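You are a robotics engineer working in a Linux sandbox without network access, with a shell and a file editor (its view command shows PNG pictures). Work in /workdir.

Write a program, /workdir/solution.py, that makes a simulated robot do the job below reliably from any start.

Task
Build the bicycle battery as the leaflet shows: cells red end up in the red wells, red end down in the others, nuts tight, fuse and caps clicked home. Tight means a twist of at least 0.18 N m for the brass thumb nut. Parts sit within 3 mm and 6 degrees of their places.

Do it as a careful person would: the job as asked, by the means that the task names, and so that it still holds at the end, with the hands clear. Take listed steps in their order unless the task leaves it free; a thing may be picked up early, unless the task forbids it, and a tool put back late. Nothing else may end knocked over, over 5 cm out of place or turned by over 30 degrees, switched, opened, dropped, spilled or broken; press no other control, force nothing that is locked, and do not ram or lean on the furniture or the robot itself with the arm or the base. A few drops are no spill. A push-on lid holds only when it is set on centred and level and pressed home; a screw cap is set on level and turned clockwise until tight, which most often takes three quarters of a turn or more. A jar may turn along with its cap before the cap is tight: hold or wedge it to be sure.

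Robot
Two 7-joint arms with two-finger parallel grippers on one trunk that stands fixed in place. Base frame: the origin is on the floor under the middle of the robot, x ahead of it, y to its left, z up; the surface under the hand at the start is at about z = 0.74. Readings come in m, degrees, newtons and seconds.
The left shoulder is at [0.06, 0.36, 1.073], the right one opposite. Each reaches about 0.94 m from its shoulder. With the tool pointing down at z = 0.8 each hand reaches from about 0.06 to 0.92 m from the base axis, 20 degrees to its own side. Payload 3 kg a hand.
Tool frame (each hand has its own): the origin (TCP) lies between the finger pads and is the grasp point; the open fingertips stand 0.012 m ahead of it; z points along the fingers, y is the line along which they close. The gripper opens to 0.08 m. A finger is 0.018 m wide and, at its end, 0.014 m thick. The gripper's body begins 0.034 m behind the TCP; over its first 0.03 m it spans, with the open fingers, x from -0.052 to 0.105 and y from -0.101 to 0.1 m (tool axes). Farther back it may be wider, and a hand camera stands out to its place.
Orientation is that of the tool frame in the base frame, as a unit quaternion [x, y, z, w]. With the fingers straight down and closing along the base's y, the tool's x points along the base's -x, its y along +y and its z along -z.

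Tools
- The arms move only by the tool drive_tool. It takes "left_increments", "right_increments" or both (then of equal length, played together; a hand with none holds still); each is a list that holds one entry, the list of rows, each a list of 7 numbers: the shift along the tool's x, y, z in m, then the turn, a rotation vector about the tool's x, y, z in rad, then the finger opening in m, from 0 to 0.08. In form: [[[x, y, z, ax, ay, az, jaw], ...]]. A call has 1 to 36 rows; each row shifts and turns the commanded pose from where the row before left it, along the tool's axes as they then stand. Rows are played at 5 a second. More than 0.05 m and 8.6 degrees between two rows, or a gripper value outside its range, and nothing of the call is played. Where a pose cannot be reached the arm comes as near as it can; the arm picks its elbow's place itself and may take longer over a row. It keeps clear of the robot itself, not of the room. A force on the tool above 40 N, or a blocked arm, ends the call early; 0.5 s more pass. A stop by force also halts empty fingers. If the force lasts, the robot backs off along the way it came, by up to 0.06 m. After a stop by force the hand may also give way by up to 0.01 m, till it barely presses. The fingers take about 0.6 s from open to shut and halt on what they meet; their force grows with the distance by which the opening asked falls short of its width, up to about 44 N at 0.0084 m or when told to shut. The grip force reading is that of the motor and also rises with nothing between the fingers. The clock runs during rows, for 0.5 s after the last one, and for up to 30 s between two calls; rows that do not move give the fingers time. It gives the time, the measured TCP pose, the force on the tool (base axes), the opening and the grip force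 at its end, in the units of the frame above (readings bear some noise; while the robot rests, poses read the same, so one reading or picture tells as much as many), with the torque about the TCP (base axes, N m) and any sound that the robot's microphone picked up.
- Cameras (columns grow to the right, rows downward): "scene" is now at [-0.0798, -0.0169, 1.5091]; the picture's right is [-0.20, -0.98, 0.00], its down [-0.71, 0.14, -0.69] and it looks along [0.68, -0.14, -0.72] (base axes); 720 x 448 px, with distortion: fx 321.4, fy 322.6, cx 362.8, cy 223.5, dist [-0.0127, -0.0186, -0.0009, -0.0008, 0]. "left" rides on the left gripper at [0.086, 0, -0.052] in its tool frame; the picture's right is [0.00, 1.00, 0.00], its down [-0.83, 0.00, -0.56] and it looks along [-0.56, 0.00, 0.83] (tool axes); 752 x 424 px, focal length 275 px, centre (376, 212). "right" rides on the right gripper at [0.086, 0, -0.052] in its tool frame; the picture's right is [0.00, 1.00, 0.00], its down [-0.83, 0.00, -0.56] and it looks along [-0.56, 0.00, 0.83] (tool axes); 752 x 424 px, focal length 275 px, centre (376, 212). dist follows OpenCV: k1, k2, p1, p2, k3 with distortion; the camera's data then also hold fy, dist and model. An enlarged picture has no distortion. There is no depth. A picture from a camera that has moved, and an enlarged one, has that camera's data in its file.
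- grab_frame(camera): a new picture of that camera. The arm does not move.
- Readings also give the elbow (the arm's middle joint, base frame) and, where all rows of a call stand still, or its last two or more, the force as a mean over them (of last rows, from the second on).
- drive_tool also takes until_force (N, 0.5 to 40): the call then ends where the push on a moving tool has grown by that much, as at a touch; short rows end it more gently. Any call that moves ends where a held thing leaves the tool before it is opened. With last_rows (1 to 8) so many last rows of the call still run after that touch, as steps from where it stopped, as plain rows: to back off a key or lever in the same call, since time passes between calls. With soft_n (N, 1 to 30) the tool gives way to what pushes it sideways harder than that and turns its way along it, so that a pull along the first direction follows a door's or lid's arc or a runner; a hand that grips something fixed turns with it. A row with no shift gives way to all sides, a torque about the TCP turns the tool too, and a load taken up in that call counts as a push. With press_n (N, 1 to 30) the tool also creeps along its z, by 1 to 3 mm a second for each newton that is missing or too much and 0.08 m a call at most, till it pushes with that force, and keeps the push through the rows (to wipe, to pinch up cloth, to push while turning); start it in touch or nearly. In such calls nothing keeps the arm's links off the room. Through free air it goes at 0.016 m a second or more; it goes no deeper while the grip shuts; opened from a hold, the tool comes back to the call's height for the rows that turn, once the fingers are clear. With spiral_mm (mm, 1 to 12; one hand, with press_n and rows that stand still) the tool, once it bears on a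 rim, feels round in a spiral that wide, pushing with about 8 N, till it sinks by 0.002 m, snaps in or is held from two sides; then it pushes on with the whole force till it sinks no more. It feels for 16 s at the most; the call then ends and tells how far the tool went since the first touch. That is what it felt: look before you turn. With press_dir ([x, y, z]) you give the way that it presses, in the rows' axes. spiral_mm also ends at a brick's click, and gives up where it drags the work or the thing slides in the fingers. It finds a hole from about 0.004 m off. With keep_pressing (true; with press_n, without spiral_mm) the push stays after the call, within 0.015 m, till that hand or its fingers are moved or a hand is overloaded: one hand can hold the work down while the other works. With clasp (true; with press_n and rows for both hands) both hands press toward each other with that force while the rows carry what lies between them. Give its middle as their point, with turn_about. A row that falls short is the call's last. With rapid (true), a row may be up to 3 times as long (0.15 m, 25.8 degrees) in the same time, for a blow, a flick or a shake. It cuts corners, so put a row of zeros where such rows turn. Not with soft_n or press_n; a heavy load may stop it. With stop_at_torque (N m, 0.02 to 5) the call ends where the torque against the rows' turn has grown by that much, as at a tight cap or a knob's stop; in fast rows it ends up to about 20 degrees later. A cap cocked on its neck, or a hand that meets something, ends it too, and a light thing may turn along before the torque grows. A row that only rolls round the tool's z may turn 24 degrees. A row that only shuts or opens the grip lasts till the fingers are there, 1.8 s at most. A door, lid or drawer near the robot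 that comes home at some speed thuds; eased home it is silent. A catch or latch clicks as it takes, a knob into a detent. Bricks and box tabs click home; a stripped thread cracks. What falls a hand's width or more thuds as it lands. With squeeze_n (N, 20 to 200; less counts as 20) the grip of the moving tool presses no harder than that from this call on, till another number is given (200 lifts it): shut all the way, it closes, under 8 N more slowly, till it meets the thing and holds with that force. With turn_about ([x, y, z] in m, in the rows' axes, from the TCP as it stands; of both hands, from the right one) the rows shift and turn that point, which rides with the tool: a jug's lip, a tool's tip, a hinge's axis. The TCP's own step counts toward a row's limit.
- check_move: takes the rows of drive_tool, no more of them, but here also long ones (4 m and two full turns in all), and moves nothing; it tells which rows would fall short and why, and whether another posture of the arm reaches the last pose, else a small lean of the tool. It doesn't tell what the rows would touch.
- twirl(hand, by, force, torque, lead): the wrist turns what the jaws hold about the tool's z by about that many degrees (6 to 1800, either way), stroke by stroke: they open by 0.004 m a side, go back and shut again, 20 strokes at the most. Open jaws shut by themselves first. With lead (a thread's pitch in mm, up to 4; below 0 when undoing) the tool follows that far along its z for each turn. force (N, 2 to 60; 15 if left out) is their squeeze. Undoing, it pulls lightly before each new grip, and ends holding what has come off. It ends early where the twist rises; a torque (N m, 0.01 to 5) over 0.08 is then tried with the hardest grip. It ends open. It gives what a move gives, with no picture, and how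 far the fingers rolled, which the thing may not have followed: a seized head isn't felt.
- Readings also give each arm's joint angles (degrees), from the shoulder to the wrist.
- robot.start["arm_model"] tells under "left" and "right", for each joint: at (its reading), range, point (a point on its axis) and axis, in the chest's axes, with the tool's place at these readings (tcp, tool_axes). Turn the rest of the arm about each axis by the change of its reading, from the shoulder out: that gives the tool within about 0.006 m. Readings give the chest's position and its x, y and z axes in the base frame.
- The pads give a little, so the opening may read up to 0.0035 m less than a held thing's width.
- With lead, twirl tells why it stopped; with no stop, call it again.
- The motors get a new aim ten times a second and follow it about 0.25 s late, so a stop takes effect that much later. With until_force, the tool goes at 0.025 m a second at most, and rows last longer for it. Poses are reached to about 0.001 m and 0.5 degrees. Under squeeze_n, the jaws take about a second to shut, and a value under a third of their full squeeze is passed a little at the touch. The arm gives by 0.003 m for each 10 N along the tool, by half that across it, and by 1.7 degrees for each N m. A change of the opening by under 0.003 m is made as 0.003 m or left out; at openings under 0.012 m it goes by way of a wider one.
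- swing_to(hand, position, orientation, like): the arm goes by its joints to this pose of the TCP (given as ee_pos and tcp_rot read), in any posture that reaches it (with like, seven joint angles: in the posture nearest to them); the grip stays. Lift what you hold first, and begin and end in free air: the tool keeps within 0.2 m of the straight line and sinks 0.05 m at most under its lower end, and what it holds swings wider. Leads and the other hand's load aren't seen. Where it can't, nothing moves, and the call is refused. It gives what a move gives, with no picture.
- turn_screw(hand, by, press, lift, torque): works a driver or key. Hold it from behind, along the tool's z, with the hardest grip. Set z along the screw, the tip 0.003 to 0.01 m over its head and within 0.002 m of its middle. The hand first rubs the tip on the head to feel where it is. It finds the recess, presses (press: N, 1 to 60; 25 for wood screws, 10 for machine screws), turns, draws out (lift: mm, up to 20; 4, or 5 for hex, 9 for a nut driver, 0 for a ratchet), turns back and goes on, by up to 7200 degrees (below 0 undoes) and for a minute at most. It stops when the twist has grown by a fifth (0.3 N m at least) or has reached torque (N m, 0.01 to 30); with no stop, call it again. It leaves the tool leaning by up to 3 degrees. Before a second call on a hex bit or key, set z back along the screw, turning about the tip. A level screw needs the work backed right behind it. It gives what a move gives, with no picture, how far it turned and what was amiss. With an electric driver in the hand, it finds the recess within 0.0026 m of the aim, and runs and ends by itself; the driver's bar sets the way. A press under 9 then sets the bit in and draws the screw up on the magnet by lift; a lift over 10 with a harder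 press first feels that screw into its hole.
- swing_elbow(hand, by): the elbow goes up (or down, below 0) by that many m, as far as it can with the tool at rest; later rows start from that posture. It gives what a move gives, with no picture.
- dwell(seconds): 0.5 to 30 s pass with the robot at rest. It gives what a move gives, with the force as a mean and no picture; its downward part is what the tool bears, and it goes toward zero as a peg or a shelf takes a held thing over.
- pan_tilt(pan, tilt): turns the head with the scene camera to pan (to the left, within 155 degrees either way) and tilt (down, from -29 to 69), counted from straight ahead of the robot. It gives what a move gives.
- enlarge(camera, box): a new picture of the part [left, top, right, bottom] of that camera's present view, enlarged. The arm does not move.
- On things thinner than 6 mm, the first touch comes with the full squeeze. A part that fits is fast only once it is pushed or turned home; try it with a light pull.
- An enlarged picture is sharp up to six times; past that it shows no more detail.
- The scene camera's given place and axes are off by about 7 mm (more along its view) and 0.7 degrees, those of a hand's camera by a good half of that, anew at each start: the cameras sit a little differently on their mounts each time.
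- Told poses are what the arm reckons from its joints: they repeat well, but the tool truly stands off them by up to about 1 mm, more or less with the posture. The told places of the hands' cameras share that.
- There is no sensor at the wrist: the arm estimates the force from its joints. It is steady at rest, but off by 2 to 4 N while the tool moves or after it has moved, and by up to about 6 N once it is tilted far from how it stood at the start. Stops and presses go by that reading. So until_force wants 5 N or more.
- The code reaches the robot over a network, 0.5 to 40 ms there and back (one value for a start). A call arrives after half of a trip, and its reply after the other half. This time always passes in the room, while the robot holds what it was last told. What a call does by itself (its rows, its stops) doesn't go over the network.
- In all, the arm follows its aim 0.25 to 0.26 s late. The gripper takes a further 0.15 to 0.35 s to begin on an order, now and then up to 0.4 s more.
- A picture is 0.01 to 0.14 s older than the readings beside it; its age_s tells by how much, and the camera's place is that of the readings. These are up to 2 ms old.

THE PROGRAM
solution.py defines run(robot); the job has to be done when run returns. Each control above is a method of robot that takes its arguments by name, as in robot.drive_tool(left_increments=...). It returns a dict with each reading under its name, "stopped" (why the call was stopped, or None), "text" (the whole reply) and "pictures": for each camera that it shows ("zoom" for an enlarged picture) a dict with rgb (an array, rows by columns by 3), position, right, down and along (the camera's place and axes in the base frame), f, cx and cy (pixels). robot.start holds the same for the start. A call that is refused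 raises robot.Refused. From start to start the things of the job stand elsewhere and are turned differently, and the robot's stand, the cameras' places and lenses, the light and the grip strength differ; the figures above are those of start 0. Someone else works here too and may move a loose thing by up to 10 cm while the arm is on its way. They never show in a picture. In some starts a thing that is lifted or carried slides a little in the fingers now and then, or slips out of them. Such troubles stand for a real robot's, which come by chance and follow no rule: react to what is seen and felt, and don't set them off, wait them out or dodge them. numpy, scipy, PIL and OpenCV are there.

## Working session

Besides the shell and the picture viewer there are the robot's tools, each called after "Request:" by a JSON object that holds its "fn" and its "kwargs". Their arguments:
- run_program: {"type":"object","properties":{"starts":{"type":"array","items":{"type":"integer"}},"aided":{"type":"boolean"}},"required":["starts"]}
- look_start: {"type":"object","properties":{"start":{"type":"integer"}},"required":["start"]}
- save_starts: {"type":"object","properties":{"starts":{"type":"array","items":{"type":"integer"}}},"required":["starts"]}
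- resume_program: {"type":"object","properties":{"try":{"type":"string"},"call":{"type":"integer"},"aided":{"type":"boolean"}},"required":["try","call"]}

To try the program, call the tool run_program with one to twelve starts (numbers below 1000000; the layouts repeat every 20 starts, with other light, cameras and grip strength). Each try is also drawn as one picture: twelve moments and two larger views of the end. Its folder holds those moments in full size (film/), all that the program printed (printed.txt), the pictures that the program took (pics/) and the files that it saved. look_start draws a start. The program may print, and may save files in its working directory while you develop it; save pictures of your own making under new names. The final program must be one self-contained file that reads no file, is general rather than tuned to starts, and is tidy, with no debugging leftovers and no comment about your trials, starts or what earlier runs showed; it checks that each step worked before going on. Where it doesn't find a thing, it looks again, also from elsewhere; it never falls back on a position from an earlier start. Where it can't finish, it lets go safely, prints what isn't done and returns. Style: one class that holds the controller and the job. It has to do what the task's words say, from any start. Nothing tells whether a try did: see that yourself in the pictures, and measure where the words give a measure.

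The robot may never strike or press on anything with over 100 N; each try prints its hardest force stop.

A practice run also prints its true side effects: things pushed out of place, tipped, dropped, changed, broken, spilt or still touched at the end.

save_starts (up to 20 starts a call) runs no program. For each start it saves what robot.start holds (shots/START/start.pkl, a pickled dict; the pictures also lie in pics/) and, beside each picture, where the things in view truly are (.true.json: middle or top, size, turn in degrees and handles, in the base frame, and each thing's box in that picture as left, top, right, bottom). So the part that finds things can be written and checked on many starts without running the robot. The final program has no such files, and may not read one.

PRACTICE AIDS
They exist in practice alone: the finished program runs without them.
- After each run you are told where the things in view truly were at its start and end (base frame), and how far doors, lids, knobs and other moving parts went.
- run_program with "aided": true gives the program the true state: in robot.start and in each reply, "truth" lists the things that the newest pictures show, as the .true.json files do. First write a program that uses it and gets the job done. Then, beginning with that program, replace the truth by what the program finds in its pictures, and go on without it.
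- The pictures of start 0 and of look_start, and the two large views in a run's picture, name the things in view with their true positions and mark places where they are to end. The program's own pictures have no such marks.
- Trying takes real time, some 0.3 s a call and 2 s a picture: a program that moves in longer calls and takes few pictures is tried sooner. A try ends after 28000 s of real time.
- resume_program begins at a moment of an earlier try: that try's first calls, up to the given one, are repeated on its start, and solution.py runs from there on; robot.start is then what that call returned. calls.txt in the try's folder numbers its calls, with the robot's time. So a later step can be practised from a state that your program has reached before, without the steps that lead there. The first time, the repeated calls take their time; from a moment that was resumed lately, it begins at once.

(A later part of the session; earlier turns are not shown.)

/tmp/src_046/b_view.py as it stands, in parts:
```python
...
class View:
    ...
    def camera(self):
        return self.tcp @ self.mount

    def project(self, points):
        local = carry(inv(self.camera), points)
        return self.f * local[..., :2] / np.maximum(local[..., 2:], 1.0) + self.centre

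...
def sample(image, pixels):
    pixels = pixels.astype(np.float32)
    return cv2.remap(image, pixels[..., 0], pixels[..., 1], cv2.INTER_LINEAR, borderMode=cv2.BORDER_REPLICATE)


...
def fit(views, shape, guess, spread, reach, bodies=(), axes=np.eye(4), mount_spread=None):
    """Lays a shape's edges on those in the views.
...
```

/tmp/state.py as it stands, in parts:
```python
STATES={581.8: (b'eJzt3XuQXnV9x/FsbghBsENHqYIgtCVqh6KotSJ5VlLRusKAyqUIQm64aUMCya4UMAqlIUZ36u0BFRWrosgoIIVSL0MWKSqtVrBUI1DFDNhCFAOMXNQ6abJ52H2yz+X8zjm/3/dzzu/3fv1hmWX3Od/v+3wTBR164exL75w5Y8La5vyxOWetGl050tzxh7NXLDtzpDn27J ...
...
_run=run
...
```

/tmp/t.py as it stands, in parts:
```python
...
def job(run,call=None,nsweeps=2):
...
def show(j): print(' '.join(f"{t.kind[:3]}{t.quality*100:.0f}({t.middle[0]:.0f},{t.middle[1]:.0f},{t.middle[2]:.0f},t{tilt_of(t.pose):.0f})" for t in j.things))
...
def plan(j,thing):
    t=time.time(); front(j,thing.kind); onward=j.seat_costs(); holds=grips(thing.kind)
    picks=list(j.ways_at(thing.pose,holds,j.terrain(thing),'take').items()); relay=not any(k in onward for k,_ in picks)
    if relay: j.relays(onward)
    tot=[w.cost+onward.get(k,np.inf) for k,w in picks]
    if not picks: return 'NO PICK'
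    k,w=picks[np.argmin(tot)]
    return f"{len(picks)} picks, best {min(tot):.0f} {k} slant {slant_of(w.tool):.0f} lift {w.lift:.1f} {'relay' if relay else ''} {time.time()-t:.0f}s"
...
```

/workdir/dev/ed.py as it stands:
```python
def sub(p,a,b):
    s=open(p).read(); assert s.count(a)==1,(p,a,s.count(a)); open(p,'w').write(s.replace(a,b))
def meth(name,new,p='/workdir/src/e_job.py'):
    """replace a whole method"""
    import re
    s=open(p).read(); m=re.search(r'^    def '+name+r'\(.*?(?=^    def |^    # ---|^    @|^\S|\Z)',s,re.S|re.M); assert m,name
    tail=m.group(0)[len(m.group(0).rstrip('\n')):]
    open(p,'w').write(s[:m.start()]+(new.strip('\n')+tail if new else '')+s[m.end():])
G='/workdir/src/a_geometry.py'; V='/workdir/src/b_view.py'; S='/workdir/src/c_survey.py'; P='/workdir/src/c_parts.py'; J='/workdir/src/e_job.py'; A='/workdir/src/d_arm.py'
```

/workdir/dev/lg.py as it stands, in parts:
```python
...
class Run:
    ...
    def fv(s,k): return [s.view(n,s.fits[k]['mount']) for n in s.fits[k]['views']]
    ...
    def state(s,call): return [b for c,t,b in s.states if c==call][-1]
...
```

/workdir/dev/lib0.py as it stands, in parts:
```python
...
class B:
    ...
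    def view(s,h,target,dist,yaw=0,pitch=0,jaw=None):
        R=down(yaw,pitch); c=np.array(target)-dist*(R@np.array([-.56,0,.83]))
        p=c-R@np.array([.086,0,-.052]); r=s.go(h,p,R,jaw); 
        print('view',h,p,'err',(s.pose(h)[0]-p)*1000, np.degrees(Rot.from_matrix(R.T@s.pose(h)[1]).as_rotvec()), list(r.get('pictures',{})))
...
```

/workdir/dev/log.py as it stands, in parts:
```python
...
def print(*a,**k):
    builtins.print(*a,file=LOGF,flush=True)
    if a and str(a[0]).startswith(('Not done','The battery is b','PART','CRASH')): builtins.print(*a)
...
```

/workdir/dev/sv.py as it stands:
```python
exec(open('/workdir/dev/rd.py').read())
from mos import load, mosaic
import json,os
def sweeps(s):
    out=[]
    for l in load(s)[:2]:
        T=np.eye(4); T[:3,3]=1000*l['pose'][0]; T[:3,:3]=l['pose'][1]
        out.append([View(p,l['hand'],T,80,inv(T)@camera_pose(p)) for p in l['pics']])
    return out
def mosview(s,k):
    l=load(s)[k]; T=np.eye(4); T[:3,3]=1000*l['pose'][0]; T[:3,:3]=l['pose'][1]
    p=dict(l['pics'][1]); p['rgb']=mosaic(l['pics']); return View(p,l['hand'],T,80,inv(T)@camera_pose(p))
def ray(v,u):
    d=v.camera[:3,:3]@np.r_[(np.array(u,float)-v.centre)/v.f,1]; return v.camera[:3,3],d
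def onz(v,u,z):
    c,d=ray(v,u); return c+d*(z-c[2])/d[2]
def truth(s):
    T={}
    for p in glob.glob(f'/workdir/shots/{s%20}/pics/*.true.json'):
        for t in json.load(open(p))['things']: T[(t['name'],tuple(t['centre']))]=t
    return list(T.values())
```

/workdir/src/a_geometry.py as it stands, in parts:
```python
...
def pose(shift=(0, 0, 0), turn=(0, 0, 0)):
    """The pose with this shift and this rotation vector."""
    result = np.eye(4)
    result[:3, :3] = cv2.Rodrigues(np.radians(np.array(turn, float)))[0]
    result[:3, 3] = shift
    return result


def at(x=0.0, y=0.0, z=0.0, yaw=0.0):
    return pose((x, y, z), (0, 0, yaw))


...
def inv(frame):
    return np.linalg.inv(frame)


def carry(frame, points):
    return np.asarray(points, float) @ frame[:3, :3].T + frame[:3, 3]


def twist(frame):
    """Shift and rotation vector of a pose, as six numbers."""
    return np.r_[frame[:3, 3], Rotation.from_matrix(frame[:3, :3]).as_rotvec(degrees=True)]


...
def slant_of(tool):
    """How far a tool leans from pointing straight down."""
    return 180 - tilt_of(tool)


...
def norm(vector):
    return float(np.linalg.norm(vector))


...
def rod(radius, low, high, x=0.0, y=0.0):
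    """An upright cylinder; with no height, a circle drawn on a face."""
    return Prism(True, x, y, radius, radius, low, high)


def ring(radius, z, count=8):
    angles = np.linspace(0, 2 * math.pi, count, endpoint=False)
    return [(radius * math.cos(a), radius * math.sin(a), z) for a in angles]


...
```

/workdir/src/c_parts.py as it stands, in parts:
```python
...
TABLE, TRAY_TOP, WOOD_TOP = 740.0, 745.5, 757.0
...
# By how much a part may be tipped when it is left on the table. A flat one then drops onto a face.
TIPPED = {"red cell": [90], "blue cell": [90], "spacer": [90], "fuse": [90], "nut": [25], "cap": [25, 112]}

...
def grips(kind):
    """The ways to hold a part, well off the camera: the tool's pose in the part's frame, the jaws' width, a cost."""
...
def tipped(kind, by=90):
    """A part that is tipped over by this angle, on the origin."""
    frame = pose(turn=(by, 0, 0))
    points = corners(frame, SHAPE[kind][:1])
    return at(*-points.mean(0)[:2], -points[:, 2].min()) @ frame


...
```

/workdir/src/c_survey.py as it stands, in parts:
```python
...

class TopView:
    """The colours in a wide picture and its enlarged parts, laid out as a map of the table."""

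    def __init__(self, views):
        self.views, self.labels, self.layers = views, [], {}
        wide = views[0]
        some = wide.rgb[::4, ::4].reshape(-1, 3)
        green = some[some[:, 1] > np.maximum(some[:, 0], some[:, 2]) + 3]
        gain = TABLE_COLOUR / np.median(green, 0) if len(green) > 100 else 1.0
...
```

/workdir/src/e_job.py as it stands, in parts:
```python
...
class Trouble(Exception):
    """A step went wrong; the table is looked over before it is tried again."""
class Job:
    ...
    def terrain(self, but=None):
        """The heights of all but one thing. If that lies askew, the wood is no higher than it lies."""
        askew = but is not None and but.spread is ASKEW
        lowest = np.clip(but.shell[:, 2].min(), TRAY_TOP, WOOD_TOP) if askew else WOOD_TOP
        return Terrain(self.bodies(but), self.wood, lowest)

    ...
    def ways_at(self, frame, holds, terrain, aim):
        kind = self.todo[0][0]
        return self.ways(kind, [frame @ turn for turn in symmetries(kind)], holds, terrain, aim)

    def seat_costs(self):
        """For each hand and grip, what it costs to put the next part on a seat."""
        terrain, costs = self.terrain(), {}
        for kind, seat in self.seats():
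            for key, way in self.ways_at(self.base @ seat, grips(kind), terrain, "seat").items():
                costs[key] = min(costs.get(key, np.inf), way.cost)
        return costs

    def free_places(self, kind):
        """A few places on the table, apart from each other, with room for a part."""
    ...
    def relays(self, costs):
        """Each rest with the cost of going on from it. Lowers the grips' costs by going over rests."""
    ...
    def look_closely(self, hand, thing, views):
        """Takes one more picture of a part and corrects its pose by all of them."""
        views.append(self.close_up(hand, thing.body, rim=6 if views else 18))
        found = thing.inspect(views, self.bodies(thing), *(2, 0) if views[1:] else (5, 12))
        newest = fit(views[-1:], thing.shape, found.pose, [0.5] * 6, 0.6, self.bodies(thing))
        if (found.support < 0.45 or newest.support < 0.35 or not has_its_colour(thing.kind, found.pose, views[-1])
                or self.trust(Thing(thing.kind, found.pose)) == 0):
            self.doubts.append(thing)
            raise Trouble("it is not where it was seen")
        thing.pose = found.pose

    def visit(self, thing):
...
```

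```bash
cd /workdir && cat > /tmp/q.py <<'E'
import sys; sys.argv=['x']; exec(open('/workdir/dev/lg.py').read())
res=[]
for d in sorted(glob.glob('/workdir/runs/05[0-3]_*')):
    r=d.split('/')[-1]
    try: R=Run(r)
    except Exception: continue
    best={}
    for k,f in enumerate(R.fits):
        if f['tag']=='inspect' and abs(f['shape'][0].half_x-9.8)<.01:
            n=f['views'][-1]
            if n not in best or f['support']>R.fits[best[n]]['support']: best[n]=k
    for n,k in best.items():
        f=R.fits[k]; v=R.fv(k)[-1]; fr=f['pose']
        s=[fit([v],[rod(r_,14,14)],fr,(0.7,0.7,0.7,1,1,1),1).support for r_ in (6.5,7.3)]
        b=[np.median(sample(v.rgb[...,0].copy(),v.project(carry(fr,ring(r_,14,24)))[None])) for r_ in (3.5,8.3)]
        res.append((r,n,f['support'],*s,b[0]/b[1]))
a=np.array([x[2:] for x in res]); print(len(a),np.percentile(a,[0,5,50,95,100],axis=0).round(2))
for x in res:
    if x[3]>0.3 or x[5]<0.85: print(x[0],x[1],np.round(x[2:],2))
E
python3 /tmp/q.py; cat dev/drop.py; cat dev/drops.py
```

```text
83 [[0.53 0.   0.   0.44]
 [0.71 0.   0.   0.57]
 [0.93 0.   0.02 0.99]
 [0.96 0.5  0.48 1.02]
 [0.98 0.57 0.57 1.06]]
052_start147 199 [0.92 0.33 0.37 0.94]
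052_start148 194 [0.95 0.52 0.51 0.85]
052_start148 201 [0.97 0.5  0.45 1.01]
052_start151 216 [0.75 0.5  0.43 1.03]
052_start151 223 [0.88 0.48 0.41 1.02]
053_start157 352 [0.94 0.3  0.35 1.  ]
053_start161 270 [0.91 0.37 0.35 1.02]
053_start161 288 [0.72 0.5  0.48 0.57]
053_start161 303 [0.71 0.33 0.43 0.54]
053_start161 318 [0.7  0.3  0.42 0.52]
053_start161 333 [0.72 0.26 0.17 0.53]
053_start161 363 [0.65 0.52 0.57 0.44]
053_start161 378 [0.53 0.46 0.55 0.61]
053_start167 213 [0.9  0.37 0.39 1.  ]
053_start183 244 [0.9  0.57 0.41 1.  ]

RNG=np.random.default_rng(int(time.time()))
_play=Dev.play
def dplay(s,h,poses,**k):
    n=getattr(s,'drop',None)
    if n is not None and s.holds(h) and not k and s.jaw[h]==0:
        if len(poses)<=n+1: s.drop-=len(poses)-1
        else:
            s.drop=None; poses=poses[:n+3]
            moves=[twist(inv(a)@b) for a,b in zip([s.tcp(h),*poses],poses)]
            rows=[[*map(float,m[:3]/1000),*map(math.radians,m[3:]),0 if i<n else min(s.load.width+7,80)/1000] for i,m in enumerate(moves)]
            s.note(s.robot.drive_tool(**{h+'_increments':[rows[:36]]})); s.note(s.robot.dwell(seconds=1))
            s.p('DROPPED',s.load.kind,'near',poses[min(n,len(poses)-1)][:3,3]); s.load=None; raise Trouble('it slipped (test)')
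    return _play(s,h,poses,**k)
Dev.play=dplay
_pic=Dev.picture
def tpic(s,hand,window=None):
    return _pic(s,hand,window)
class Stop(Exception): pass
PLAN=['red cell','red cell','blue cell','spacer','spacer','holder','board','fuse','cover','nut','nut','cap','cap']
def EXPERIMENT(j):
    dropped=set(); adv,gr,cf=j.advance,j.grasp,j.confirm
    def front():
        if len(j.built)==len(PLAN): raise Stop
        kind=PLAN[len(j.built)]; j.todo=[x for x in j.todo if x[0]==kind]+[x for x in j.todo if x[0]!=kind]
    def confirm(h,step): j.drop=None; cf(h,step); front()
    def grasp(h,thing,grip):
        if len(j.built) not in dropped: dropped.add(len(j.built)); j.drop=int(RNG.integers(4,14))
        gr(h,thing,grip)
    j.confirm,j.grasp=confirm,grasp; front()
    try: j.run()
    except Stop: print('PART DONE')
```

```bash
cd /workdir && cat > /tmp/e.py <<'E'
exec(open('/workdir/dev/ed.py').read())
sub(S,'''class TopView:''','''def cap_way_round(frame, view):
    """A cap's pose, turned over if the view shows its dark hollow at the wrong end."""
    sight = carry(inv(frame), view.camera[:3, 3]) - (0, 0, 7)
    z = 14 if sight[2] > 0 else 0
    middle, rim = (np.median(sample(view.rgb, view.project(carry(frame, ring(r, z, 24)))[None])[..., 0])
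                   for r in (3.5, 8.3))
    if abs(sight[2]) < 0.3 * norm(sight) or (middle < 0.73 * rim) == (z == 0):
        return frame
    return frame @ pose((0, 0, 14), (180, 0, 0))


class TopView:''')
sub(J,'''            raise Trouble("it is not where it was seen")
        thing.pose = found.pose
''','''            raise Trouble("it is not where it was seen")
        thing.pose = cap_way_round(found.pose, views[-1]) if thing.kind == "cap" else found.pose
''')
E
python3 /tmp/e.py && ./mk && cp dev/oj.py /tmp/t.py && cat >> /tmp/t.py <<'E'
j=job('053_start161',731); show(j)
cap=[t for t in j.things if t.kind=='cap'][0]
print(cap.middle)
for name,lie in (('inv',tipped('cap',180)),('112',tipped('cap',112)),('90',tipped('cap',90)),('25',tipped('cap',25))):
    for p in ((480,-250),(450,150)):
        cap.pose=at(*p,TABLE,30)@lie; print(name,p,plan(j,cap))
E
python3 /tmp/t.py
```

```text
lea100(826,-70,874,t57) cap100(608,-210,747,t0)
[ 607.5  -209.88  746.57]
inv (480, -250) NO PICK
inv (450, 150) 2 picks, best inf ('left', 8) slant 45 lift 8.2 relay 5s
112 (480, -250) NO PICK
112 (450, 150) NO PICK
90 (480, -250) NO PICK
90 (450, 150) 4 picks, best inf ('left', 9) slant 0 lift 3.2 relay 5s
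25 (480, -250) NO PICK
25 (450, 150) NO PICK
```

```bash
cd /workdir && cp dev/oj.py /tmp/t.py && cat >> /tmp/t.py <<'E'
j=job('053_start161',731); show(j)
cap=[t for t in j.things if t.kind=='cap'][0]
P=j.free_places('cap'); print([p[:2,3] for p in P])
G=grips('cap')
for i,g in enumerate(G): print(i,twist(g.tool).round(0),g.width,g.cost)
print('seat',j.seat_costs())
T=j.terrain(cap)
for name,lie in (('up',at()),('inv',tipped('cap',180)),('112',tipped('cap',112)),('90',tipped('cap',90)),('25',tipped('cap',25))):
    for aim in ('take','leave'):
        w=j.ways_at(P[0]@at(yaw=30)@lie,G,T,aim)
        print(name,aim,{k:(round(x.cost),round(float(x.lift),1),round(slant_of(x.tool))) for k,x in w.items()})
for name,lie in (('inv',tipped('cap',180)),('112',tipped('cap',112)),('90',tipped('cap',90)),('25',tipped('cap',25))):
    for p in P[:2]:
        cap.pose=p@at(yaw=30)@lie; print(name,p[:2,3],plan(j,cap))
E
python3 /tmp/t.py
```

```text
lea100(826,-70,874,t57) cap100(608,-210,747,t0)
[array([478.,  -2.]), array([390.,  64.]), array([386., -64.]), array([614.,  10.])]
0 [   0.    0.   14. -127.  127.    0.] 19.6 1.0
1 [   0.    0.   14.  116. -116.   21.] 19.6 5.0
2 [   0.    0.   14. -116.  116.   21.] 19.6 5.0
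3 [   0.    0.   12.  101. -101.   42.] 19.6 7.0
4 [   0.    0.   12. -101.  101.   42.] 19.6 7.0
5 [  0.   0.   7.  69. -69.  69.] 19.6 7.0
6 [  0.   0.   7. -69.  69.  69.] 19.6 7.0
7 [  0.   0.   7.  35. -35.  85.] 19.6 7.0
8 [  0.   0.   7. -35.  35.  85.] 19.6 7.0
9 [  0.   0.   7. -90.  -0.  -0.] 14.7 12
10 [ 0.  0.  7. 90.  0.  0.] 14.7 12
seat {('left', 0): np.float64(4.034428125862813), ('right', 0): np.float64(4.143776349431827)}
up take {('left', 0): (1, 0.0, 0), ('left', 1): (9, 1.4, 20), ('left', 2): (7, 1.4, 20), ('left', 3): (13, 3.0, 45), ('right', 0): (2, 0.0, 0), ('right', 1): (7, 1.4, 20), ('right', 2): (7, 1.4, 20), ('right', 3): (12, 3.0, 45)}
up leave {('left', 0): (1, 0.0, 0), ('left', 1): (9, 1.4, 20), ('left', 2): (7, 1.4, 20), ('left', 3): (13, 3.0, 45), ('right', 0): (2, 0.0, 0), ('right', 1): (7, 1.4, 20), ('right', 2): (7, 1.4, 20), ('right', 3): (12, 3.0, 45)}
inv take {('left', 8): (13, 8.2, 45), ('right', 8): (12, 8.2, 45)}
inv leave {('left', 8): (13, 8.2, 45), ('right', 8): (12, 8.2, 45)}
112 take {('left', 8): (10, 3.5, 23), ('right', 7): (11, 3.5, 23)}
112 leave {('left', 6): (16, 11.5, 26), ('left', 7): (20, 9.7, 26), ('left', 8): (10, 3.5, 23), ('right', 6): (17, 11.5, 26), ('right', 7): (11, 3.5, 23), ('right', 8): (19, 11.3, 26)}
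90 take {('left', 6): (7, 3.2, 0), ('left', 10): (21, 5.0, 45), ('right', 6): (10, 3.2, 0), ('right', 7): (20, 5.0, 45)}
90 leave {('left', 6): (7, 3.2, 0), ('left', 10): (21, 5.0, 45), ('right', 6): (10, 3.2, 0), ('right', 7): (17, 12.0, 47)}
25 take {('left', 2): (6, 0.0, 5), ('left', 4): (9, 0.1, 20), ('right', 2): (7, 0.0, 5), ('right', 3): (13, 0.1, 20)}
25 leave {('left', 1): (15, 6.7, 22), ('left', 2): (6, 0.0, 5), ('left', 3): (16, 3.1, 22), ('left', 4): (9, 0.1, 20), ('right', 1): (13, 4.5, 17), ('right', 2): (7, 0.0, 5), ('right', 3): (13, 0.1, 20), ('right', 4): (18, 5.8, 26)}
inv [478.  -2.] 2 picks, best inf ('left', 8) slant 45 lift 8.2 relay 5s
inv [390.  64.] 2 picks, best inf ('left', 8) slant 45 lift 8.2 relay 5s
112 [478.  -2.] 2 picks, best inf ('left', 8) slant 23 lift 3.5 relay 5s
112 [390.  64.] 7 picks, best inf ('left', 5) slant 22 lift 3.5 relay 5s
90 [478.  -2.] 4 picks, best inf ('left', 6) slant 0 lift 3.2 relay 5s
90 [390.  64.] 9 picks, best inf ('left', 5) slant 0 lift 3.2 relay 5s
25 [478.  -2.] 4 picks, best 33 ('left', 2) slant 5 lift 0.0 relay 5s
25 [390.  64.] 9 picks, best 8 ('left', 0) slant 25 lift 0.0  0s
```

```bash
cd /workdir && cp dev/oj.py /tmp/t.py && cat >> /tmp/t.py <<'E'
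j=job('053_start161',731); show(j)
cap=[t for t in j.things if t.kind=='cap'][0]
P=j.free_places('cap')
G=grips('cap')
T=j.terrain(cap)
for name,lie in (('inv',tipped('cap',180)),('112',tipped('cap',112)),('90',tipped('cap',90)),('25',tipped('cap',25))):
  for aim in ('take','leave'):
    for yaw in range(0,360,45):
        w=j.ways_at(P[1]@at(yaw=yaw)@lie,G,T,aim)
        print(name,aim,yaw,' '.join(f"{k[0][0]}{k[1]}:{x.cost:.0f}/{slant_of(x.tool):.0f}" for k,x in w.items()))
c=j.seat_costs(); j.relays(c); print({k:round(float(v)) for k,v in c.items() if v<np.inf})
E
python3 /tmp/t.py
```

```text
lea100(826,-70,874,t57) cap100(608,-210,747,t0)
inv take 0 l8:12/45 r8:11/45
inv take 45 l8:12/45 r8:11/45
inv take 90 l8:12/45 r8:11/45
inv take 135 l8:12/45 r8:11/45
inv take 180 l8:12/45 r8:11/45
inv take 225 l8:12/45 r8:11/45
inv take 270 l8:12/45 r8:11/45
inv take 315 l8:12/45 r8:11/45
inv leave 0 l8:12/45 r8:11/45
inv leave 45 l8:12/45 r8:11/45
inv leave 90 l8:12/45 r8:11/45
inv leave 135 l8:12/45 r8:11/45
inv leave 180 l8:12/45 r8:11/45
inv leave 225 l8:12/45 r8:11/45
inv leave 270 l8:12/45 r8:11/45
inv leave 315 l8:12/45 r8:11/45
112 take 0 l6:10/22 l7:12/23 l8:11/23 r5:10/22 r7:10/23
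112 take 45 l5:12/22 l6:9/22 r5:10/22 r6:11/22 r7:10/23
112 take 90 l6:10/22 l7:13/23 l8:11/23 r6:10/22 r7:11/23 r8:10/23
112 take 135 l6:10/22 l7:11/23 r6:9/22 r7:14/23 r8:11/23
112 take 180 l5:11/22 l6:12/22 l7:10/23 r6:10/22 r8:10/23
112 take 225 l5:14/22 l6:17/22 l7:9/23 l8:12/23 r6:10/22 r7:11/23 r8:10/23
112 take 270 l5:11/22 l6:13/22 l7:10/23 r5:10/22 r6:11/22 r7:10/23
112 take 315 l6:10/22 l7:10/23 r5:11/22 r6:13/22 r7:9/23
112 leave 0 l6:10/22 l7:12/23 l8:11/23 l9:19/22 l10:21/22 r5:10/22 r7:10/23 r8:18/26 r9:19/22 r10:20/22
112 leave 45 l5:12/22 l6:9/22 l7:21/26 l8:18/26 l9:20/22 l10:20/22 r5:10/22 r6:11/22 r7:10/23 r8:17/26 r9:18/22 r10:25/22
112 leave 90 l5:12/22 l6:10/22 l7:13/23 l8:11/23 l10:22/26 r5:12/22 r6:10/22 r7:11/23 r8:10/23 r9:22/26
112 leave 135 l5:11/22 l6:10/22 l7:11/23 l8:17/26 l10:22/26 r5:13/22 r6:9/22 r7:14/23 r8:11/23 r9:22/26 r10:24/26
112 leave 180 l5:11/22 l6:12/22 l7:10/23 l8:20/26 l9:22/22 l10:20/22 r5:21/26 r6:10/22 r8:10/23 r9:20/22 r10:19/22
112 leave 225 l5:14/22 l6:17/22 l7:9/23 l8:12/23 l9:24/26 l10:23/37 r5:19/26 r6:10/22 r7:11/23 r8:10/23 r9:21/22 r10:18/22
112 leave 270 l5:11/22 l6:13/22 l7:10/23 l8:14/23 l9:20/26 r5:10/22 r6:11/22 r7:10/23 r8:13/23 r9:23/22 r10:19/22
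112 leave 315 l5:19/26 l6:10/22 l7:10/23 l8:13/23 l9:18/22 l10:21/22 r5:11/22 r6:13/22 r7:9/23 r8:14/23 r9:23/26 r10:21/26
90 take 0 l4:12/45 l6:8/0 l7:15/45 l9:13/0 l10:14/0 r5:8/0 r7:12/45 r9:13/0 r10:14/0
90 take 45 l5:10/0 l6:7/0 l9:13/0 l10:14/0 r5:8/0 r6:9/0 r7:12/45 r9:12/0 r10:15/0
90 take 90 l4:13/45 l5:9/0 l6:8/0 l9:19/30 l10:13/0 r4:13/45 r5:9/0 r6:8/0 r9:13/0
90 take 135 l4:15/45 l5:9/0 l6:8/0 l7:12/45 l9:15/0 l10:12/0 r4:14/45 r5:10/0 r6:7/0 r9:13/0 r10:14/0
90 take 180 l4:15/45 l5:8/0 l7:12/45 l9:14/0 l10:13/0 r4:12/45 r6:8/0 r9:14/0 r10:13/0
90 take 225 l5:7/0 l6:10/0 l9:14/0 l10:13/0 r4:12/45 r5:9/0 r6:8/0 r9:15/0 r10:12/0
90 take 270 l5:8/0 l6:9/0 l7:12/45 l9:13/0 l10:19/30 r5:8/0 r6:9/0 r7:12/45 r10:13/0
90 take 315 l4:12/45 l5:8/0 l6:9/0 l7:13/45 l9:12/0 l10:15/0 r5:7/0 r6:10/0 r7:12/45 r9:14/0 r10:13/0
90 leave 0 l4:12/45 l6:8/0 l7:15/45 l9:13/0 l10:14/0 r5:8/0 r6:19/15 r7:12/45 r9:13/0 r10:14/0
90 leave 45 l5:10/0 l6:7/0 l9:13/0 l10:14/0 r5:8/0 r6:9/0 r7:12/45 r9:12/0 r10:15/0
90 leave 90 l4:13/45 l5:9/0 l6:8/0 l9:19/30 l10:13/0 r4:13/45 r5:9/0 r6:8/0 r9:13/0
90 leave 135 l4:15/45 l5:9/0 l6:8/0 l7:12/45 l9:15/0 l10:12/0 r4:14/45 r5:10/0 r6:7/0 r9:13/0 r10:14/0
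90 leave 180 l4:15/45 l5:8/0 l7:12/45 l9:14/0 l10:13/0 r4:12/45 r5:19/15 r6:8/0 r9:14/0 r10:13/0
90 leave 225 l5:7/0 l6:10/0 l9:14/0 l10:13/0 r4:12/45 r5:9/0 r6:8/0 r9:15/0 r10:12/0
90 leave 270 l5:8/0 l6:9/0 l7:12/45 l9:13/0 l10:19/30 r5:8/0 r6:9/0 r7:12/45 r10:13/0
90 leave 315 l4:12/45 l5:8/0 l6:9/0 l7:13/45 l9:12/0 l10:15/0 r5:7/0 r6:10/0 r7:12/45 r9:14/0 r10:13/0
25 take 0 l0:4/25 l1:10/45 l2:6/5 l3:13/20 l4:11/20 r0:4/25 r1:6/5 r3:9/20
25 take 45 l0:3/25 l1:8/5 l2:5/5 l3:15/20 l4:12/20 r0:5/25 r1:7/5 r2:7/5 r3:10/20
25 take 90 l0:4/25 l1:8/5 l2:6/5 l3:12/20 l4:11/20 r0:4/25 r1:8/5 r2:6/5 r3:11/20 r4:10/20
25 take 135 l0:5/25 l1:7/5 l2:7/5 l3:10/20 l4:14/20 r0:3/25 r1:8/5 r2:6/5 r3:12/20 r4:10/20
25 take 180 l0:5/25 l1:6/5 l2:12/8 l3:10/20 r0:4/25 r1:10/45 r2:6/5 r4:9/20
25 take 225 l1:6/5 l2:9/5 l3:9/20 l4:12/20 r0:5/25 r1:7/8 r2:7/5 r3:10/20 r4:10/20
25 take 270 l0:6/25 l1:6/5 l2:8/5 l3:9/20 l4:11/20 r0:4/25 r1:6/5 r2:8/5 r3:10/20 r4:11/20
25 take 315 l0:5/25 l1:7/5 l2:7/5 l3:10/20 l4:10/20 r0:6/25 r1:6/5 r2:8/5 r3:9/20 r4:12/20
25 leave 0 l0:4/25 l1:10/45 l2:6/5 l3:13/22 l4:11/20 r0:4/25 r1:6/5 r2:15/22 r3:9/20 r4:19/22
25 leave 45 l0:3/25 l1:8/5 l2:5/5 l3:15/20 l4:12/20 r0:5/25 r1:7/5 r2:7/5 r3:10/20 r4:17/22
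25 leave 90 l0:4/25 l1:8/5 l2:6/5 l3:12/20 l4:11/20 r0:4/25 r1:8/5 r2:6/5 r3:11/20 r4:10/20
25 leave 135 l0:5/25 l1:7/5 l2:7/5 l3:10/20 l4:14/22 r0:3/25 r1:8/5 r2:6/5 r3:12/20 r4:10/20
25 leave 180 l0:5/25 l1:6/5 l2:11/12 l3:10/20 r0:4/25 r1:10/45 r2:6/5 r3:15/26 r4:9/20
25 leave 225 l1:6/5 l2:9/5 l3:9/20 l4:12/20 r0:5/25 r1:7/8 r2:7/5 r3:10/20 r4:10/20
25 leave 270 l0:6/25 l1:6/5 l2:8/5 l3:9/20 l4:11/20 r0:4/25 r1:6/5 r2:8/5 r3:10/20 r4:11/20
25 leave 315 l0:5/25 l1:7/5 l2:7/5 l3:10/20 l4:10/20 r0:6/25 r1:6/5 r2:8/5 r3:9/20 r4:12/20
{('left', 0): 4, ('right', 0): 4, ('left', 1): 27, ('left', 2): 27, ('left', 3): 32, ('right', 1): 27, ('right', 2): 27, ('right', 3): 31, ('left', 4): 32, ('right', 4): 32}
```

```bash
cd /workdir && sed -i 's/"nut": \[25\], "cap": \[25, 112\]}/"nut": [25, 90], "cap": [25, 90, 112]}/' src/c_parts.py && grep -n "^TIPPED" src/c_parts.py | awk '{print length($0)": "$0}' && cat > dev/states.py <<'E'
"""python3 dev/states.py RUN:CALL[:EXPERIMENT] ... -> /tmp/state.py"""
import sys; args=sys.argv[1:]; sys.argv=['x']; exec(open('/workdir/dev/lg.py').read())
out={}
for a in args:
    run,call,*e=a.split(':'); R=Run(run); call=int(call)
    t=[l for l in open(R.dir+'/calls.txt') if l.split()[0]==str(call)][0].split()[1]
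    out[float(t)]=(base64.b64encode(R.state(call)),call,e[0] if e else None); print(R.dir,call,t)
open('/tmp/state.py','w').write('\nSTATES=%r\n'%out+'''_run=run
def run(robot):
    global STATE,CALL0,EXPERIMENT
    STATE,CALL0,e=STATES[min(STATES,key=lambda t:abs(t-robot.start['time_s']))]
    EXPERIMENT=e and globals()[e]
    _run(robot)
''')
E
python3 dev/states.py 053_start159:543 053_start160:397 053_start161:731 053_start166:153 053_start164:383 && ./mk dev/log.py /tmp/state.py
```

```text
118: 83:TIPPED = {"red cell": [90], "blue cell": [90], "spacer": [90], "fuse": [90], "nut": [25, 90], "cap": [25, 90, 112]}
/workdir/runs/053_start159 543 901.4
/workdir/runs/053_start160 397 643.7
/workdir/runs/053_start161 731 1268.9
/workdir/runs/053_start166 153 240.6
/workdir/runs/053_start164 383 614.0
```

Request:
{"fn": "resume_program", "kwargs": {"try": "053_start159", "call": 543}}

```text
start 159: the program ran to its end; ended at 1671 s after 415 calls; force stops 0; side effects: bp nut0 on the floor; picture: runs/054_start159/film.png
truly, at the start (base frame, m): battery base middle [0.549, -0.014, 0.801], turned 89.0 degrees; lithium cell middle [0.6, 0.188, 0.78], turned -58.0 degrees; lithium cell middle [0.528, 0.305, 0.78], turned -58.0 degrees; lithium cell middle [0.619, 0.253, 0.78], turned -58.0 degrees; lithium cell middle [0.552, 0.266, 0.78], turned -58.0 degrees; lithium cell middle [0.643, 0.214, 0.78], turned -58.0 degrees; lithium cell middle [0.571, 0.332, 0.78], turned -58.0 degrees; lithium cell middle [0.576, 0.227, 0.78], turned -58.0 degrees; lithium cell middle [0.667, 0.175, 0.78], turned -58.0 degrees; lithium cell middle [0.595, 0.293, 0.78], turned -58.0 degrees; lithium cell middle [0.625, 0.149, 0.78], turned -58.0 degrees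; cell holder middle [0.349, -0.255, 0.746], turned 87.0 degrees; contact board middle [0.518, -0.299, 0.765], turned -48.0 degrees; battery cover middle [0.712, -0.288, 0.797], turned 157.0 degrees; spacer tube middle [0.508, 0.439, 0.758], turned -94.0 degrees; spacer tube middle [0.56, 0.401, 0.758], turned -80.0 degrees
truly, at the end (base frame, m): battery base middle [0.621, -0.041, 0.801], turned 96.0 degrees; battery cover middle [0.62, -0.041, 0.805], turned -84.0 degrees; brass thumb nut middle [0.613, 0.032, 0.861], turned -69.0 degrees; socket cap middle [0.463, 0.0, 0.747], turned 146.0 degrees; socket cap middle [0.328, -0.093, 0.747], turned -57.0 degrees
Not done: 1 x nut, 2 x cap
```

Request:
{"fn": "resume_program", "kwargs": {"try": "053_start161", "call": 731}}

```text
start 161: the program ran to its end; ended at 1477 s after 101 calls; force stops 0; side effects: none; picture: runs/055_start161/film.png
truly, at the start (base frame, m): battery base middle [0.604, -0.139, 0.801], turned 137.0 degrees; lithium cell middle [0.5, 0.152, 0.78], turned -87.0 degrees; lithium cell middle [0.494, 0.29, 0.78], turned -87.0 degrees; lithium cell middle [0.548, 0.2, 0.78], turned -87.0 degrees; lithium cell middle [0.496, 0.244, 0.78], turned -87.0 degrees; lithium cell middle [0.55, 0.154, 0.78], turned -87.0 degrees; lithium cell middle [0.544, 0.292, 0.78], turned -87.0 degrees; lithium cell middle [0.498, 0.198, 0.78], turned -87.0 degrees; lithium cell middle [0.552, 0.109, 0.78], turned -87.0 degrees; lithium cell middle [0.546, 0.246, 0.78], turned -87.0 degrees; lithium cell middle [0.502, 0.106, 0.78], turned -87.0 degrees; cell holder middle [0.434, -0.351, 0.763], turned 87.0 degrees; contact board middle [0.52, -0.362, 0.765], turned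 -87.0 degrees; battery cover middle [0.762, -0.435, 0.797], turned 8.0 degrees; spacer tube middle [0.688, 0.078, 0.758], turned -155.0 degrees; spacer tube middle [0.371, -0.1, 0.758], turned 148.0 degrees
truly, at the end (base frame, m): 
Not done: 1 x cap
```

Request:
{"fn": "resume_program", "kwargs": {"try": "053_start160", "call": 397}}

```text
start 160: the program ran to its end; ended at 1212 s after 216 calls; force stops 0; side effects: none; picture: runs/056_start160/film.png
truly, at the start (base frame, m): battery base middle [0.638, -0.197, 0.801], turned -105.0 degrees; lithium cell middle [0.685, 0.04, 0.78], turned -105.0 degrees; lithium cell middle [0.721, 0.173, 0.78], turned -105.0 degrees; lithium cell middle [0.746, 0.071, 0.78], turned -105.0 degrees; lithium cell middle [0.709, 0.129, 0.78], turned -105.0 degrees; lithium cell middle [0.734, 0.027, 0.78], turned -105.0 degrees; lithium cell middle [0.769, 0.16, 0.78], turned -105.0 degrees; lithium cell middle [0.697, 0.084, 0.78], turned -105.0 degrees; lithium cell middle [0.722, -0.017, 0.78], turned -105.0 degrees; lithium cell middle [0.757, 0.116, 0.78], turned -105.0 degrees; lithium cell middle [0.673, -0.004, 0.78], turned -105.0 degrees; cell holder middle [0.473, -0.425, 0.759], turned -13.0 degrees; contact board middle [0.593, -0.453, 0.765], turned -104.0 degrees; battery cover middle [0.766, -0.216, 0.797], turned 70.0 degrees; spacer tube middle [0.599, 0.143, 0.758], turned -121.0 degrees; spacer tube middle [0.449, -0.153, 0.758], turned -1.0 degrees
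truly, at the end (base frame, m): battery base middle [0.618, -0.195, 0.801], turned -119.0 degrees; lithium cell middle [0.607, -0.188, 0.783], turned -131.0 degrees; lithium cell middle [0.604, -0.244, 0.783], turned 54.0 degrees; lithium cell middle [0.64, -0.179, 0.783], turned -164.0 degrees; lithium cell middle [0.594, -0.211, 0.783], turned -103.0 degrees; lithium cell middle [0.631, -0.145, 0.783], turned 2.0 degrees; lithium cell middle [0.654, -0.157, 0.783], turned -179.0 degrees; lithium cell middle [0.616, -0.222, 0.783], turned -135.0 degrees; lithium cell middle [0.619, -0.166, 0.783], turned -105.0 degrees; lithium cell middle [0.582, -0.233, 0.783], turned 150.0 degrees; lithium cell middle [0.629, -0.201, 0.783], turned -126.0 degrees; cell holder middle [0.721, -0.244, 0.766], turned 71.0 degrees; contact board middle [0.593, -0.453, 0.765], turned -104.0 degrees; battery cover middle [0.814, -0.276, 0.797], turned 64.0 degrees; spacer tube middle [0.654, -0.131, 0.788], turned -105.0 degrees; spacer tube middle [0.581, -0.259, 0.788], turned -120.0 degrees
Not done: 1 x holder, 1 x board, 1 x fuse, 1 x cover, 2 x nut, 2 x cap
```

```bash
cd /workdir && for r in 054_start159 055_start161 056_start160; do echo == $r; grep -E "^\[|^[a-z ]+: |play" runs/$r/log.txt | grep -v -E "swing" | cut -c1-220 | head -32; done
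```

```text
== 054_start159
nut: it is not where it was seen
[927s c569] identify 7s missing {} base (array([549.45, -15.05]), 88.8)
[937s c571] NUDGE nut [505.31   6.6  745.63]
[937s c571]    nudged False
[937s c571] ROOM nut [505.31   6.6  745.63]
      play c575 lower right ok=True {'until_force': 10} z=849.6 err=[-0.3   0.41 -0.07] rot=[ 0.05 -0.1   0.21] F=[-0.2, -1.8, -0.1] T=[0.27, 0.02, -0.02] jaw=80.0/0N None
      play c576 make_room right ok=True {'squeeze_n': 40} z=849.7 err=[0.  0.  0.1] rot=[0. 0. 0.] F=[-0.2, -1.7, -0.1] T=[0.18, 0.02, 0.01] jaw=59.4/34N None
      play c577 make_room right ok=True {'until_force': 20} z=850.2 err=[-2.4  0.2  0.5] rot=[-0.57 -0.07  0.  ] F=[-5.0, -2.1, 0.6] T=[0.05, 0.46, 0.05] jaw=59.4/34N None
[960s c578]    slid True [80.  0.]
nut: there was no room around it
[975s c597] identify 6s missing {} base (array([625.67, -15.26]), 88.6)
      play c600 lower right ok=True {'until_force': 10} z=778.2 err=[ 0.77  0.06 -0.71] rot=[ 0.25 -0.08  0.05] F=[0.5, -0.6, -1.2] T=[0.1, 0.1, -0.07] jaw=36.1/0N None
      play c602 lower right ok=True {'until_force': 7} z=753.2 err=[-0.35  0.6  -0.25] rot=[-0.38  0.32  0.04] F=[0.4, -1.5, -1.0] T=[0.24, -0.04, -0.02] jaw=36.1/0N None
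[997s c602] GRASP nut right at [505.45   7.2  746.  ] tilt 0 slant 0 grip [ 0.   0.  13.5] q [ 29.  38.  10. 118. -13.  25.  33.]
      play c603 grasp right ok=True {'squeeze_n': 40} z=753.0 err=[-0.1 -0.1 -0.2] rot=[-0.  0. -0.] F=[0.5, -1.4, -0.8] T=[0.24, -0.05, 0.0] jaw=22.4/33N None
[1001s c605] INSERT nut [-74.   0.] cost 1.2 lift 0.4 slant 1 held [-1.03  0.03 -0.61]
      play c609 lower right ok=True {'until_force': 10} z=879.7 err=[-0.37  0.06 -0.11] rot=[0.17 0.35 0.14] F=[1.0, -1.1, -0.4] T=[0.1, 0.06, -0.12] jaw=22.4/34N None
      play c615 push_in right ok=True {'until_force': 6} z=868.4 err=[ 0.01 -0.35  2.09] rot=[0.19 0.13 0.2 ] F=[-1.0, -1.1, 4.2] T=[-0.03, 0.15, 0.02] jaw=22.4/34N None
      play c616 screw_down right ok=True {'stop_at_torque': 0.3} z=868.0 err=[ 1.02 -0.37  1.14] rot=[-0.37 -0.1   0.03] F=[1.0, -3.2, 4.9] T=[0.05, -0.13, -0.1] jaw=22.4/35N None
nut: the battery is not where it was seen
      play c620 rise right ok=False {} z=888.4 err=[ -5.     4.1  -10.31] rot=[ 0.05 -1.06  0.03] F=[0.7, -1.0, -0.8] T=[-0.01, -0.06, -0.19] jaw=34.4/0N None
[1046s c640] identify 7s missing {'nut': 1} base (array([618.72,  14.13]), 95.5)
[1062s c657] identify 14s missing {'nut': 1} base (array([618.72,  14.13]), 95.5)
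[1084s c674] identify 20s missing {'nut': 1} base (array([618.72,  14.13]), 95.5)
[1113s c693] identify 27s missing {} base (array([618.72,  14.13]), 95.5)
nut: it is not where it was seen
[1175s c719] identify 7s missing {'nut': 1} base (array([617.91,  13.19]), 95.4)
[1190s c736] identify 13s missing {'nut': 1} base (array([617.91,  13.19]), 95.4)
[1212s c753] identify 20s missing {'nut': 1} base (array([617.91,  13.19]), 95.4)
[1244s c774] identify 27s missing {'nut': 1} base (array([617.91,  13.19]), 95.4)
[1279s c778] STRAYS [(0.7, [574.0, -181.0, 748.0], 89)]
      play c788 lower right ok=True {'until_force': 10} z=843.6 err=[-0.49 -0.6   0.15] rot=[-0.04  0.35 -0.08] F=[-1.3, -3.5, 1.9] T=[0.41, -0.44, -0.36] jaw=36.4/0N None
== 055_start161
cap: it is not where it was seen
[1292s c755] identify 6s missing {} base (array([ 601.47, -143.09]), 135.6)
[1316s c760] NUDGE cap [ 470.69 -246.88  748.76]
      play c764 lower left ok=True {'until_force': 7} z=757.0 err=[-0.39 -0.42 -1.02] rot=[-0.   -0.32  0.16] F=[0.6, 0.3, 0.5] T=[-0.19, 0.09, -0.1] jaw=0.0/30N None
      play c765 nudge left ok=True {'until_force': 8} z=757.8 err=[-0.29 -1.02 -0.22] rot=[-0.08  0.08 -0.32] F=[1.0, 0.6, -0.9] T=[-0.21, 0.13, -0.15] jaw=0.0/30N None
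[1335s c765]    nudged True
cap: it had to be pushed into the open
[1347s c783] identify 6s missing {} base (array([ 602.86, -141.95]), 135.7)
      play c795 lower left ok=True {'until_force': 10} z=778.4 err=[-1.88 -3.55 -1.45] rot=[ 1.65 -1.71 -1.35] F=[0.5, 0.8, 2.3] T=[-0.52, 0.12, 0.22] jaw=31.9/0N None
      play c798 lower left ok=True {'until_force': 7} z=754.9 err=[-0.09  0.35  0.04] rot=[ 0.03 -0.16  0.04] F=[-0.2, 1.3, 2.9] T=[-0.55, 0.04, 0.14] jaw=31.9/0N None
[1398s c798] GRASP cap left at [ 335.49 -246.35  747.74] tilt 180 slant 45 grip [0.  0.  6.6] q [ 54.  79.  45.  52. -70. 105. -26.]
      play c799 grasp left ok=True {'squeeze_n': 30} z=755.0 err=[-0.1  0.   0.1] rot=[0. 0. 0.] F=[-0.3, 0.8, 2.1] T=[-0.56, 0.03, 0.11] jaw=18.7/27N None
[1400s c800]    EDGE 38 [0. 0. 0.]
      play c801 rise left ok=False {} z=867.9 err=[  0.1   -0.7  -31.98] rot=[ 0.  0. -0.] F=[0.3, 1.8, -0.8] T=[-0.41, 0.11, -0.09] jaw=18.7/27N None
cap: the hand can't rise
[1402s c801] SET DOWN cap
      play c802 rise left ok=False {} z=868.9 err=[  0.     0.   -30.98] rot=[-0.  0. -0.] F=[0.4, 2.2, -1.1] T=[-0.34, 0.1, -0.08] jaw=18.7/26N None
      play c803 rise left ok=False {} z=868.8 err=[  0.     0.   -31.08] rot=[-0.  0. -0.] F=[0.4, 2.2, -1.1] T=[-0.35, 0.1, -0.09] jaw=18.7/27N None
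[1409s c810] identify 3s missing {} base (array([ 603.45, -143.76]), 135.9)
[1409s c810] SET DOWN cap
cap: there is no place for it
[1409s c810] SET DOWN cap
      play c811 rise left ok=False {} z=868.8 err=[  0.     0.   -31.08] rot=[-0.  0. -0.] F=[0.3, 2.2, -1.1] T=[-0.36, 0.1, -0.09] jaw=18.7/27N None
      play c812 rise left ok=False {} z=868.8 err=[  0.     0.   -31.08] rot=[-0.  0. -0.] F=[0.2, 2.2, -1.1] T=[-0.36, 0.1, -0.09] jaw=18.7/27N None
[1429s c819] identify 3s missing {} base (array([ 603.43, -143.85]), 135.9)
[1429s c819] SET DOWN cap
cap: there is no place for it
[1429s c819] SET DOWN cap
      play c820 rise left ok=False {} z=868.8 err=[  0.     0.   -31.08] rot=[-0.  0. -0.] F=[0.2, 2.3, -0.9] T=[-0.37, 0.1, -0.1] jaw=18.7/27N None
      play c821 rise left ok=False {} z=868.8 err=[  0.     0.   -31.08] rot=[-0.  0. -0.] F=[0.2, 2.2, -0.9] T=[-0.36, 0.1, -0.09] jaw=18.7/27N None
[1449s c828] identify 3s missing {} base (array([ 603.5 , -143.86]), 135.8)
[1449s c828] SET DOWN cap
== 056_start160
[720s c411] NUDGE holder [ 724.19 -250.45  729.33]
[720s c411]    nudged False
[720s c411] ROOM holder [ 724.19 -250.45  729.33]
      play c413 lower right ok=True {'until_force': 10} z=845.8 err=[ 0.15 -0.07 -1.08] rot=[-0.14  0.23  0.12] F=[0.3, -1.1, -0.4] T=[0.17, 0.01, 0.04] jaw=25.8/0N None
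      play c414 make_room right ok=True {'squeeze_n': 40} z=845.8 err=[0.  0.1 0. ] rot=[ 0.  0. -0.] F=[0.2, -1.0, -0.4] T=[0.24, 0.05, 0.07] jaw=7.8/27N None
      play c415 make_room right ok=True {'until_force': 20} z=845.7 err=[ 0.34 -0.45 -0.1 ] rot=[ 0.11 -0.02  0.11] F=[0.0, -3.7, -1.3] T=[0.06, -0.12, -0.05] jaw=7.5/27N None
[739s c416]    slid True [-38.64  10.35]
holder: there was no room around it
[753s c435] identify 15s missing {} base (array([ 617.77, -195.36]), -119.3)
      play c439 lower right ok=True {'until_force': 10} z=782.9 err=[-0.17 -0.21 -0.27] rot=[ 0.24  0.02 -0.02] F=[-1.9, -2.4, -0.9] T=[0.23, -0.24, -0.17] jaw=62.9/0N None
      play c441 lower right ok=True {'until_force': 7} z=758.5 err=[ 0.04 -0.25  0.3 ] rot=[-0.27  0.23 -0.15] F=[-2.2, -0.8, 2.3] T=[-0.05, -0.23, -0.16] jaw=62.9/0N None
[793s c441] GRASP holder right at [ 722.05 -243.23  738.31] tilt 5 slant 50 grip [70.    0.   19.45] q [ -5.  47.   0. 102.  74.  51.  47.]
      play c442 grasp right ok=True {'squeeze_n': 30} z=757.4 err=[-0.2  0.1 -1.1] rot=[ 0.05 -0.07  0.27] F=[-0.8, -1.6, 0.1] T=[0.1, -0.21, 0.02] jaw=12.2/27N None
holder: the jaws didn't take it
[813s c462] identify 15s missing {'holder': 1} base (array([ 616.62, -194.35]), -119.3)
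[837s c479] identify 29s missing {'holder': 1} base (array([ 617.01, -195.69]), -119.3)
[878s c498] identify 41s missing {'holder': 1} base (array([ 617.01, -195.69]), -119.3)
[917s c517] identify 53s missing {'holder': 1} base (array([ 617.01, -195.69]), -119.3)
holder: it is not where it was seen
[1009s c543] identify 14s missing {'holder': 1} base (array([ 616.97, -195.3 ]), -119.5)
[1032s c560] identify 29s missing {'holder': 1} base (array([ 617.5 , -195.37]), -119.2)
[1073s c579] identify 41s missing {'holder': 1} base (array([ 617.5 , -195.37]), -119.2)
[1116s c600] identify 52s missing {'holder': 1} base (array([ 617.5 , -195.37]), -119.2)
[1184s c606] NUDGE holder [ 720.42 -243.79  755.48]
[1184s c606]    nudged False
[1184s c606] ROOM holder [ 720.42 -243.79  755.48]
      play c608 lower right ok=True {'until_force': 10} z=841.7 err=[0.86 0.23 0.94] rot=[0.19 0.02 0.34] F=[-0.3, -0.6, 0.1] T=[0.12, -0.07, 0.0] jaw=79.9/0N None
      play c609 make_room right ok=True {'squeeze_n': 40} z=841.8 err=[0.  0.  0.1] rot=[ 0.22 -0.13  0.  ] F=[-0.3, -0.6, 0.2] T=[0.21, -0.21, -0.06] jaw=59.5/27N None
      play c610 make_room right ok=True {'until_force': 20} z=841.8 err=[-0.34 -0.5   0.  ] rot=[-0.16  0.04 -0.26] F=[-1.1, -1.1, 1.0] T=[-0.14, 0.17, -0.05] jaw=59.5/27N None
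[1206s c611]    slid True [0. 0.]
holder: there was no room around it
[1212s c613] END real 1041s cpu 741s
```

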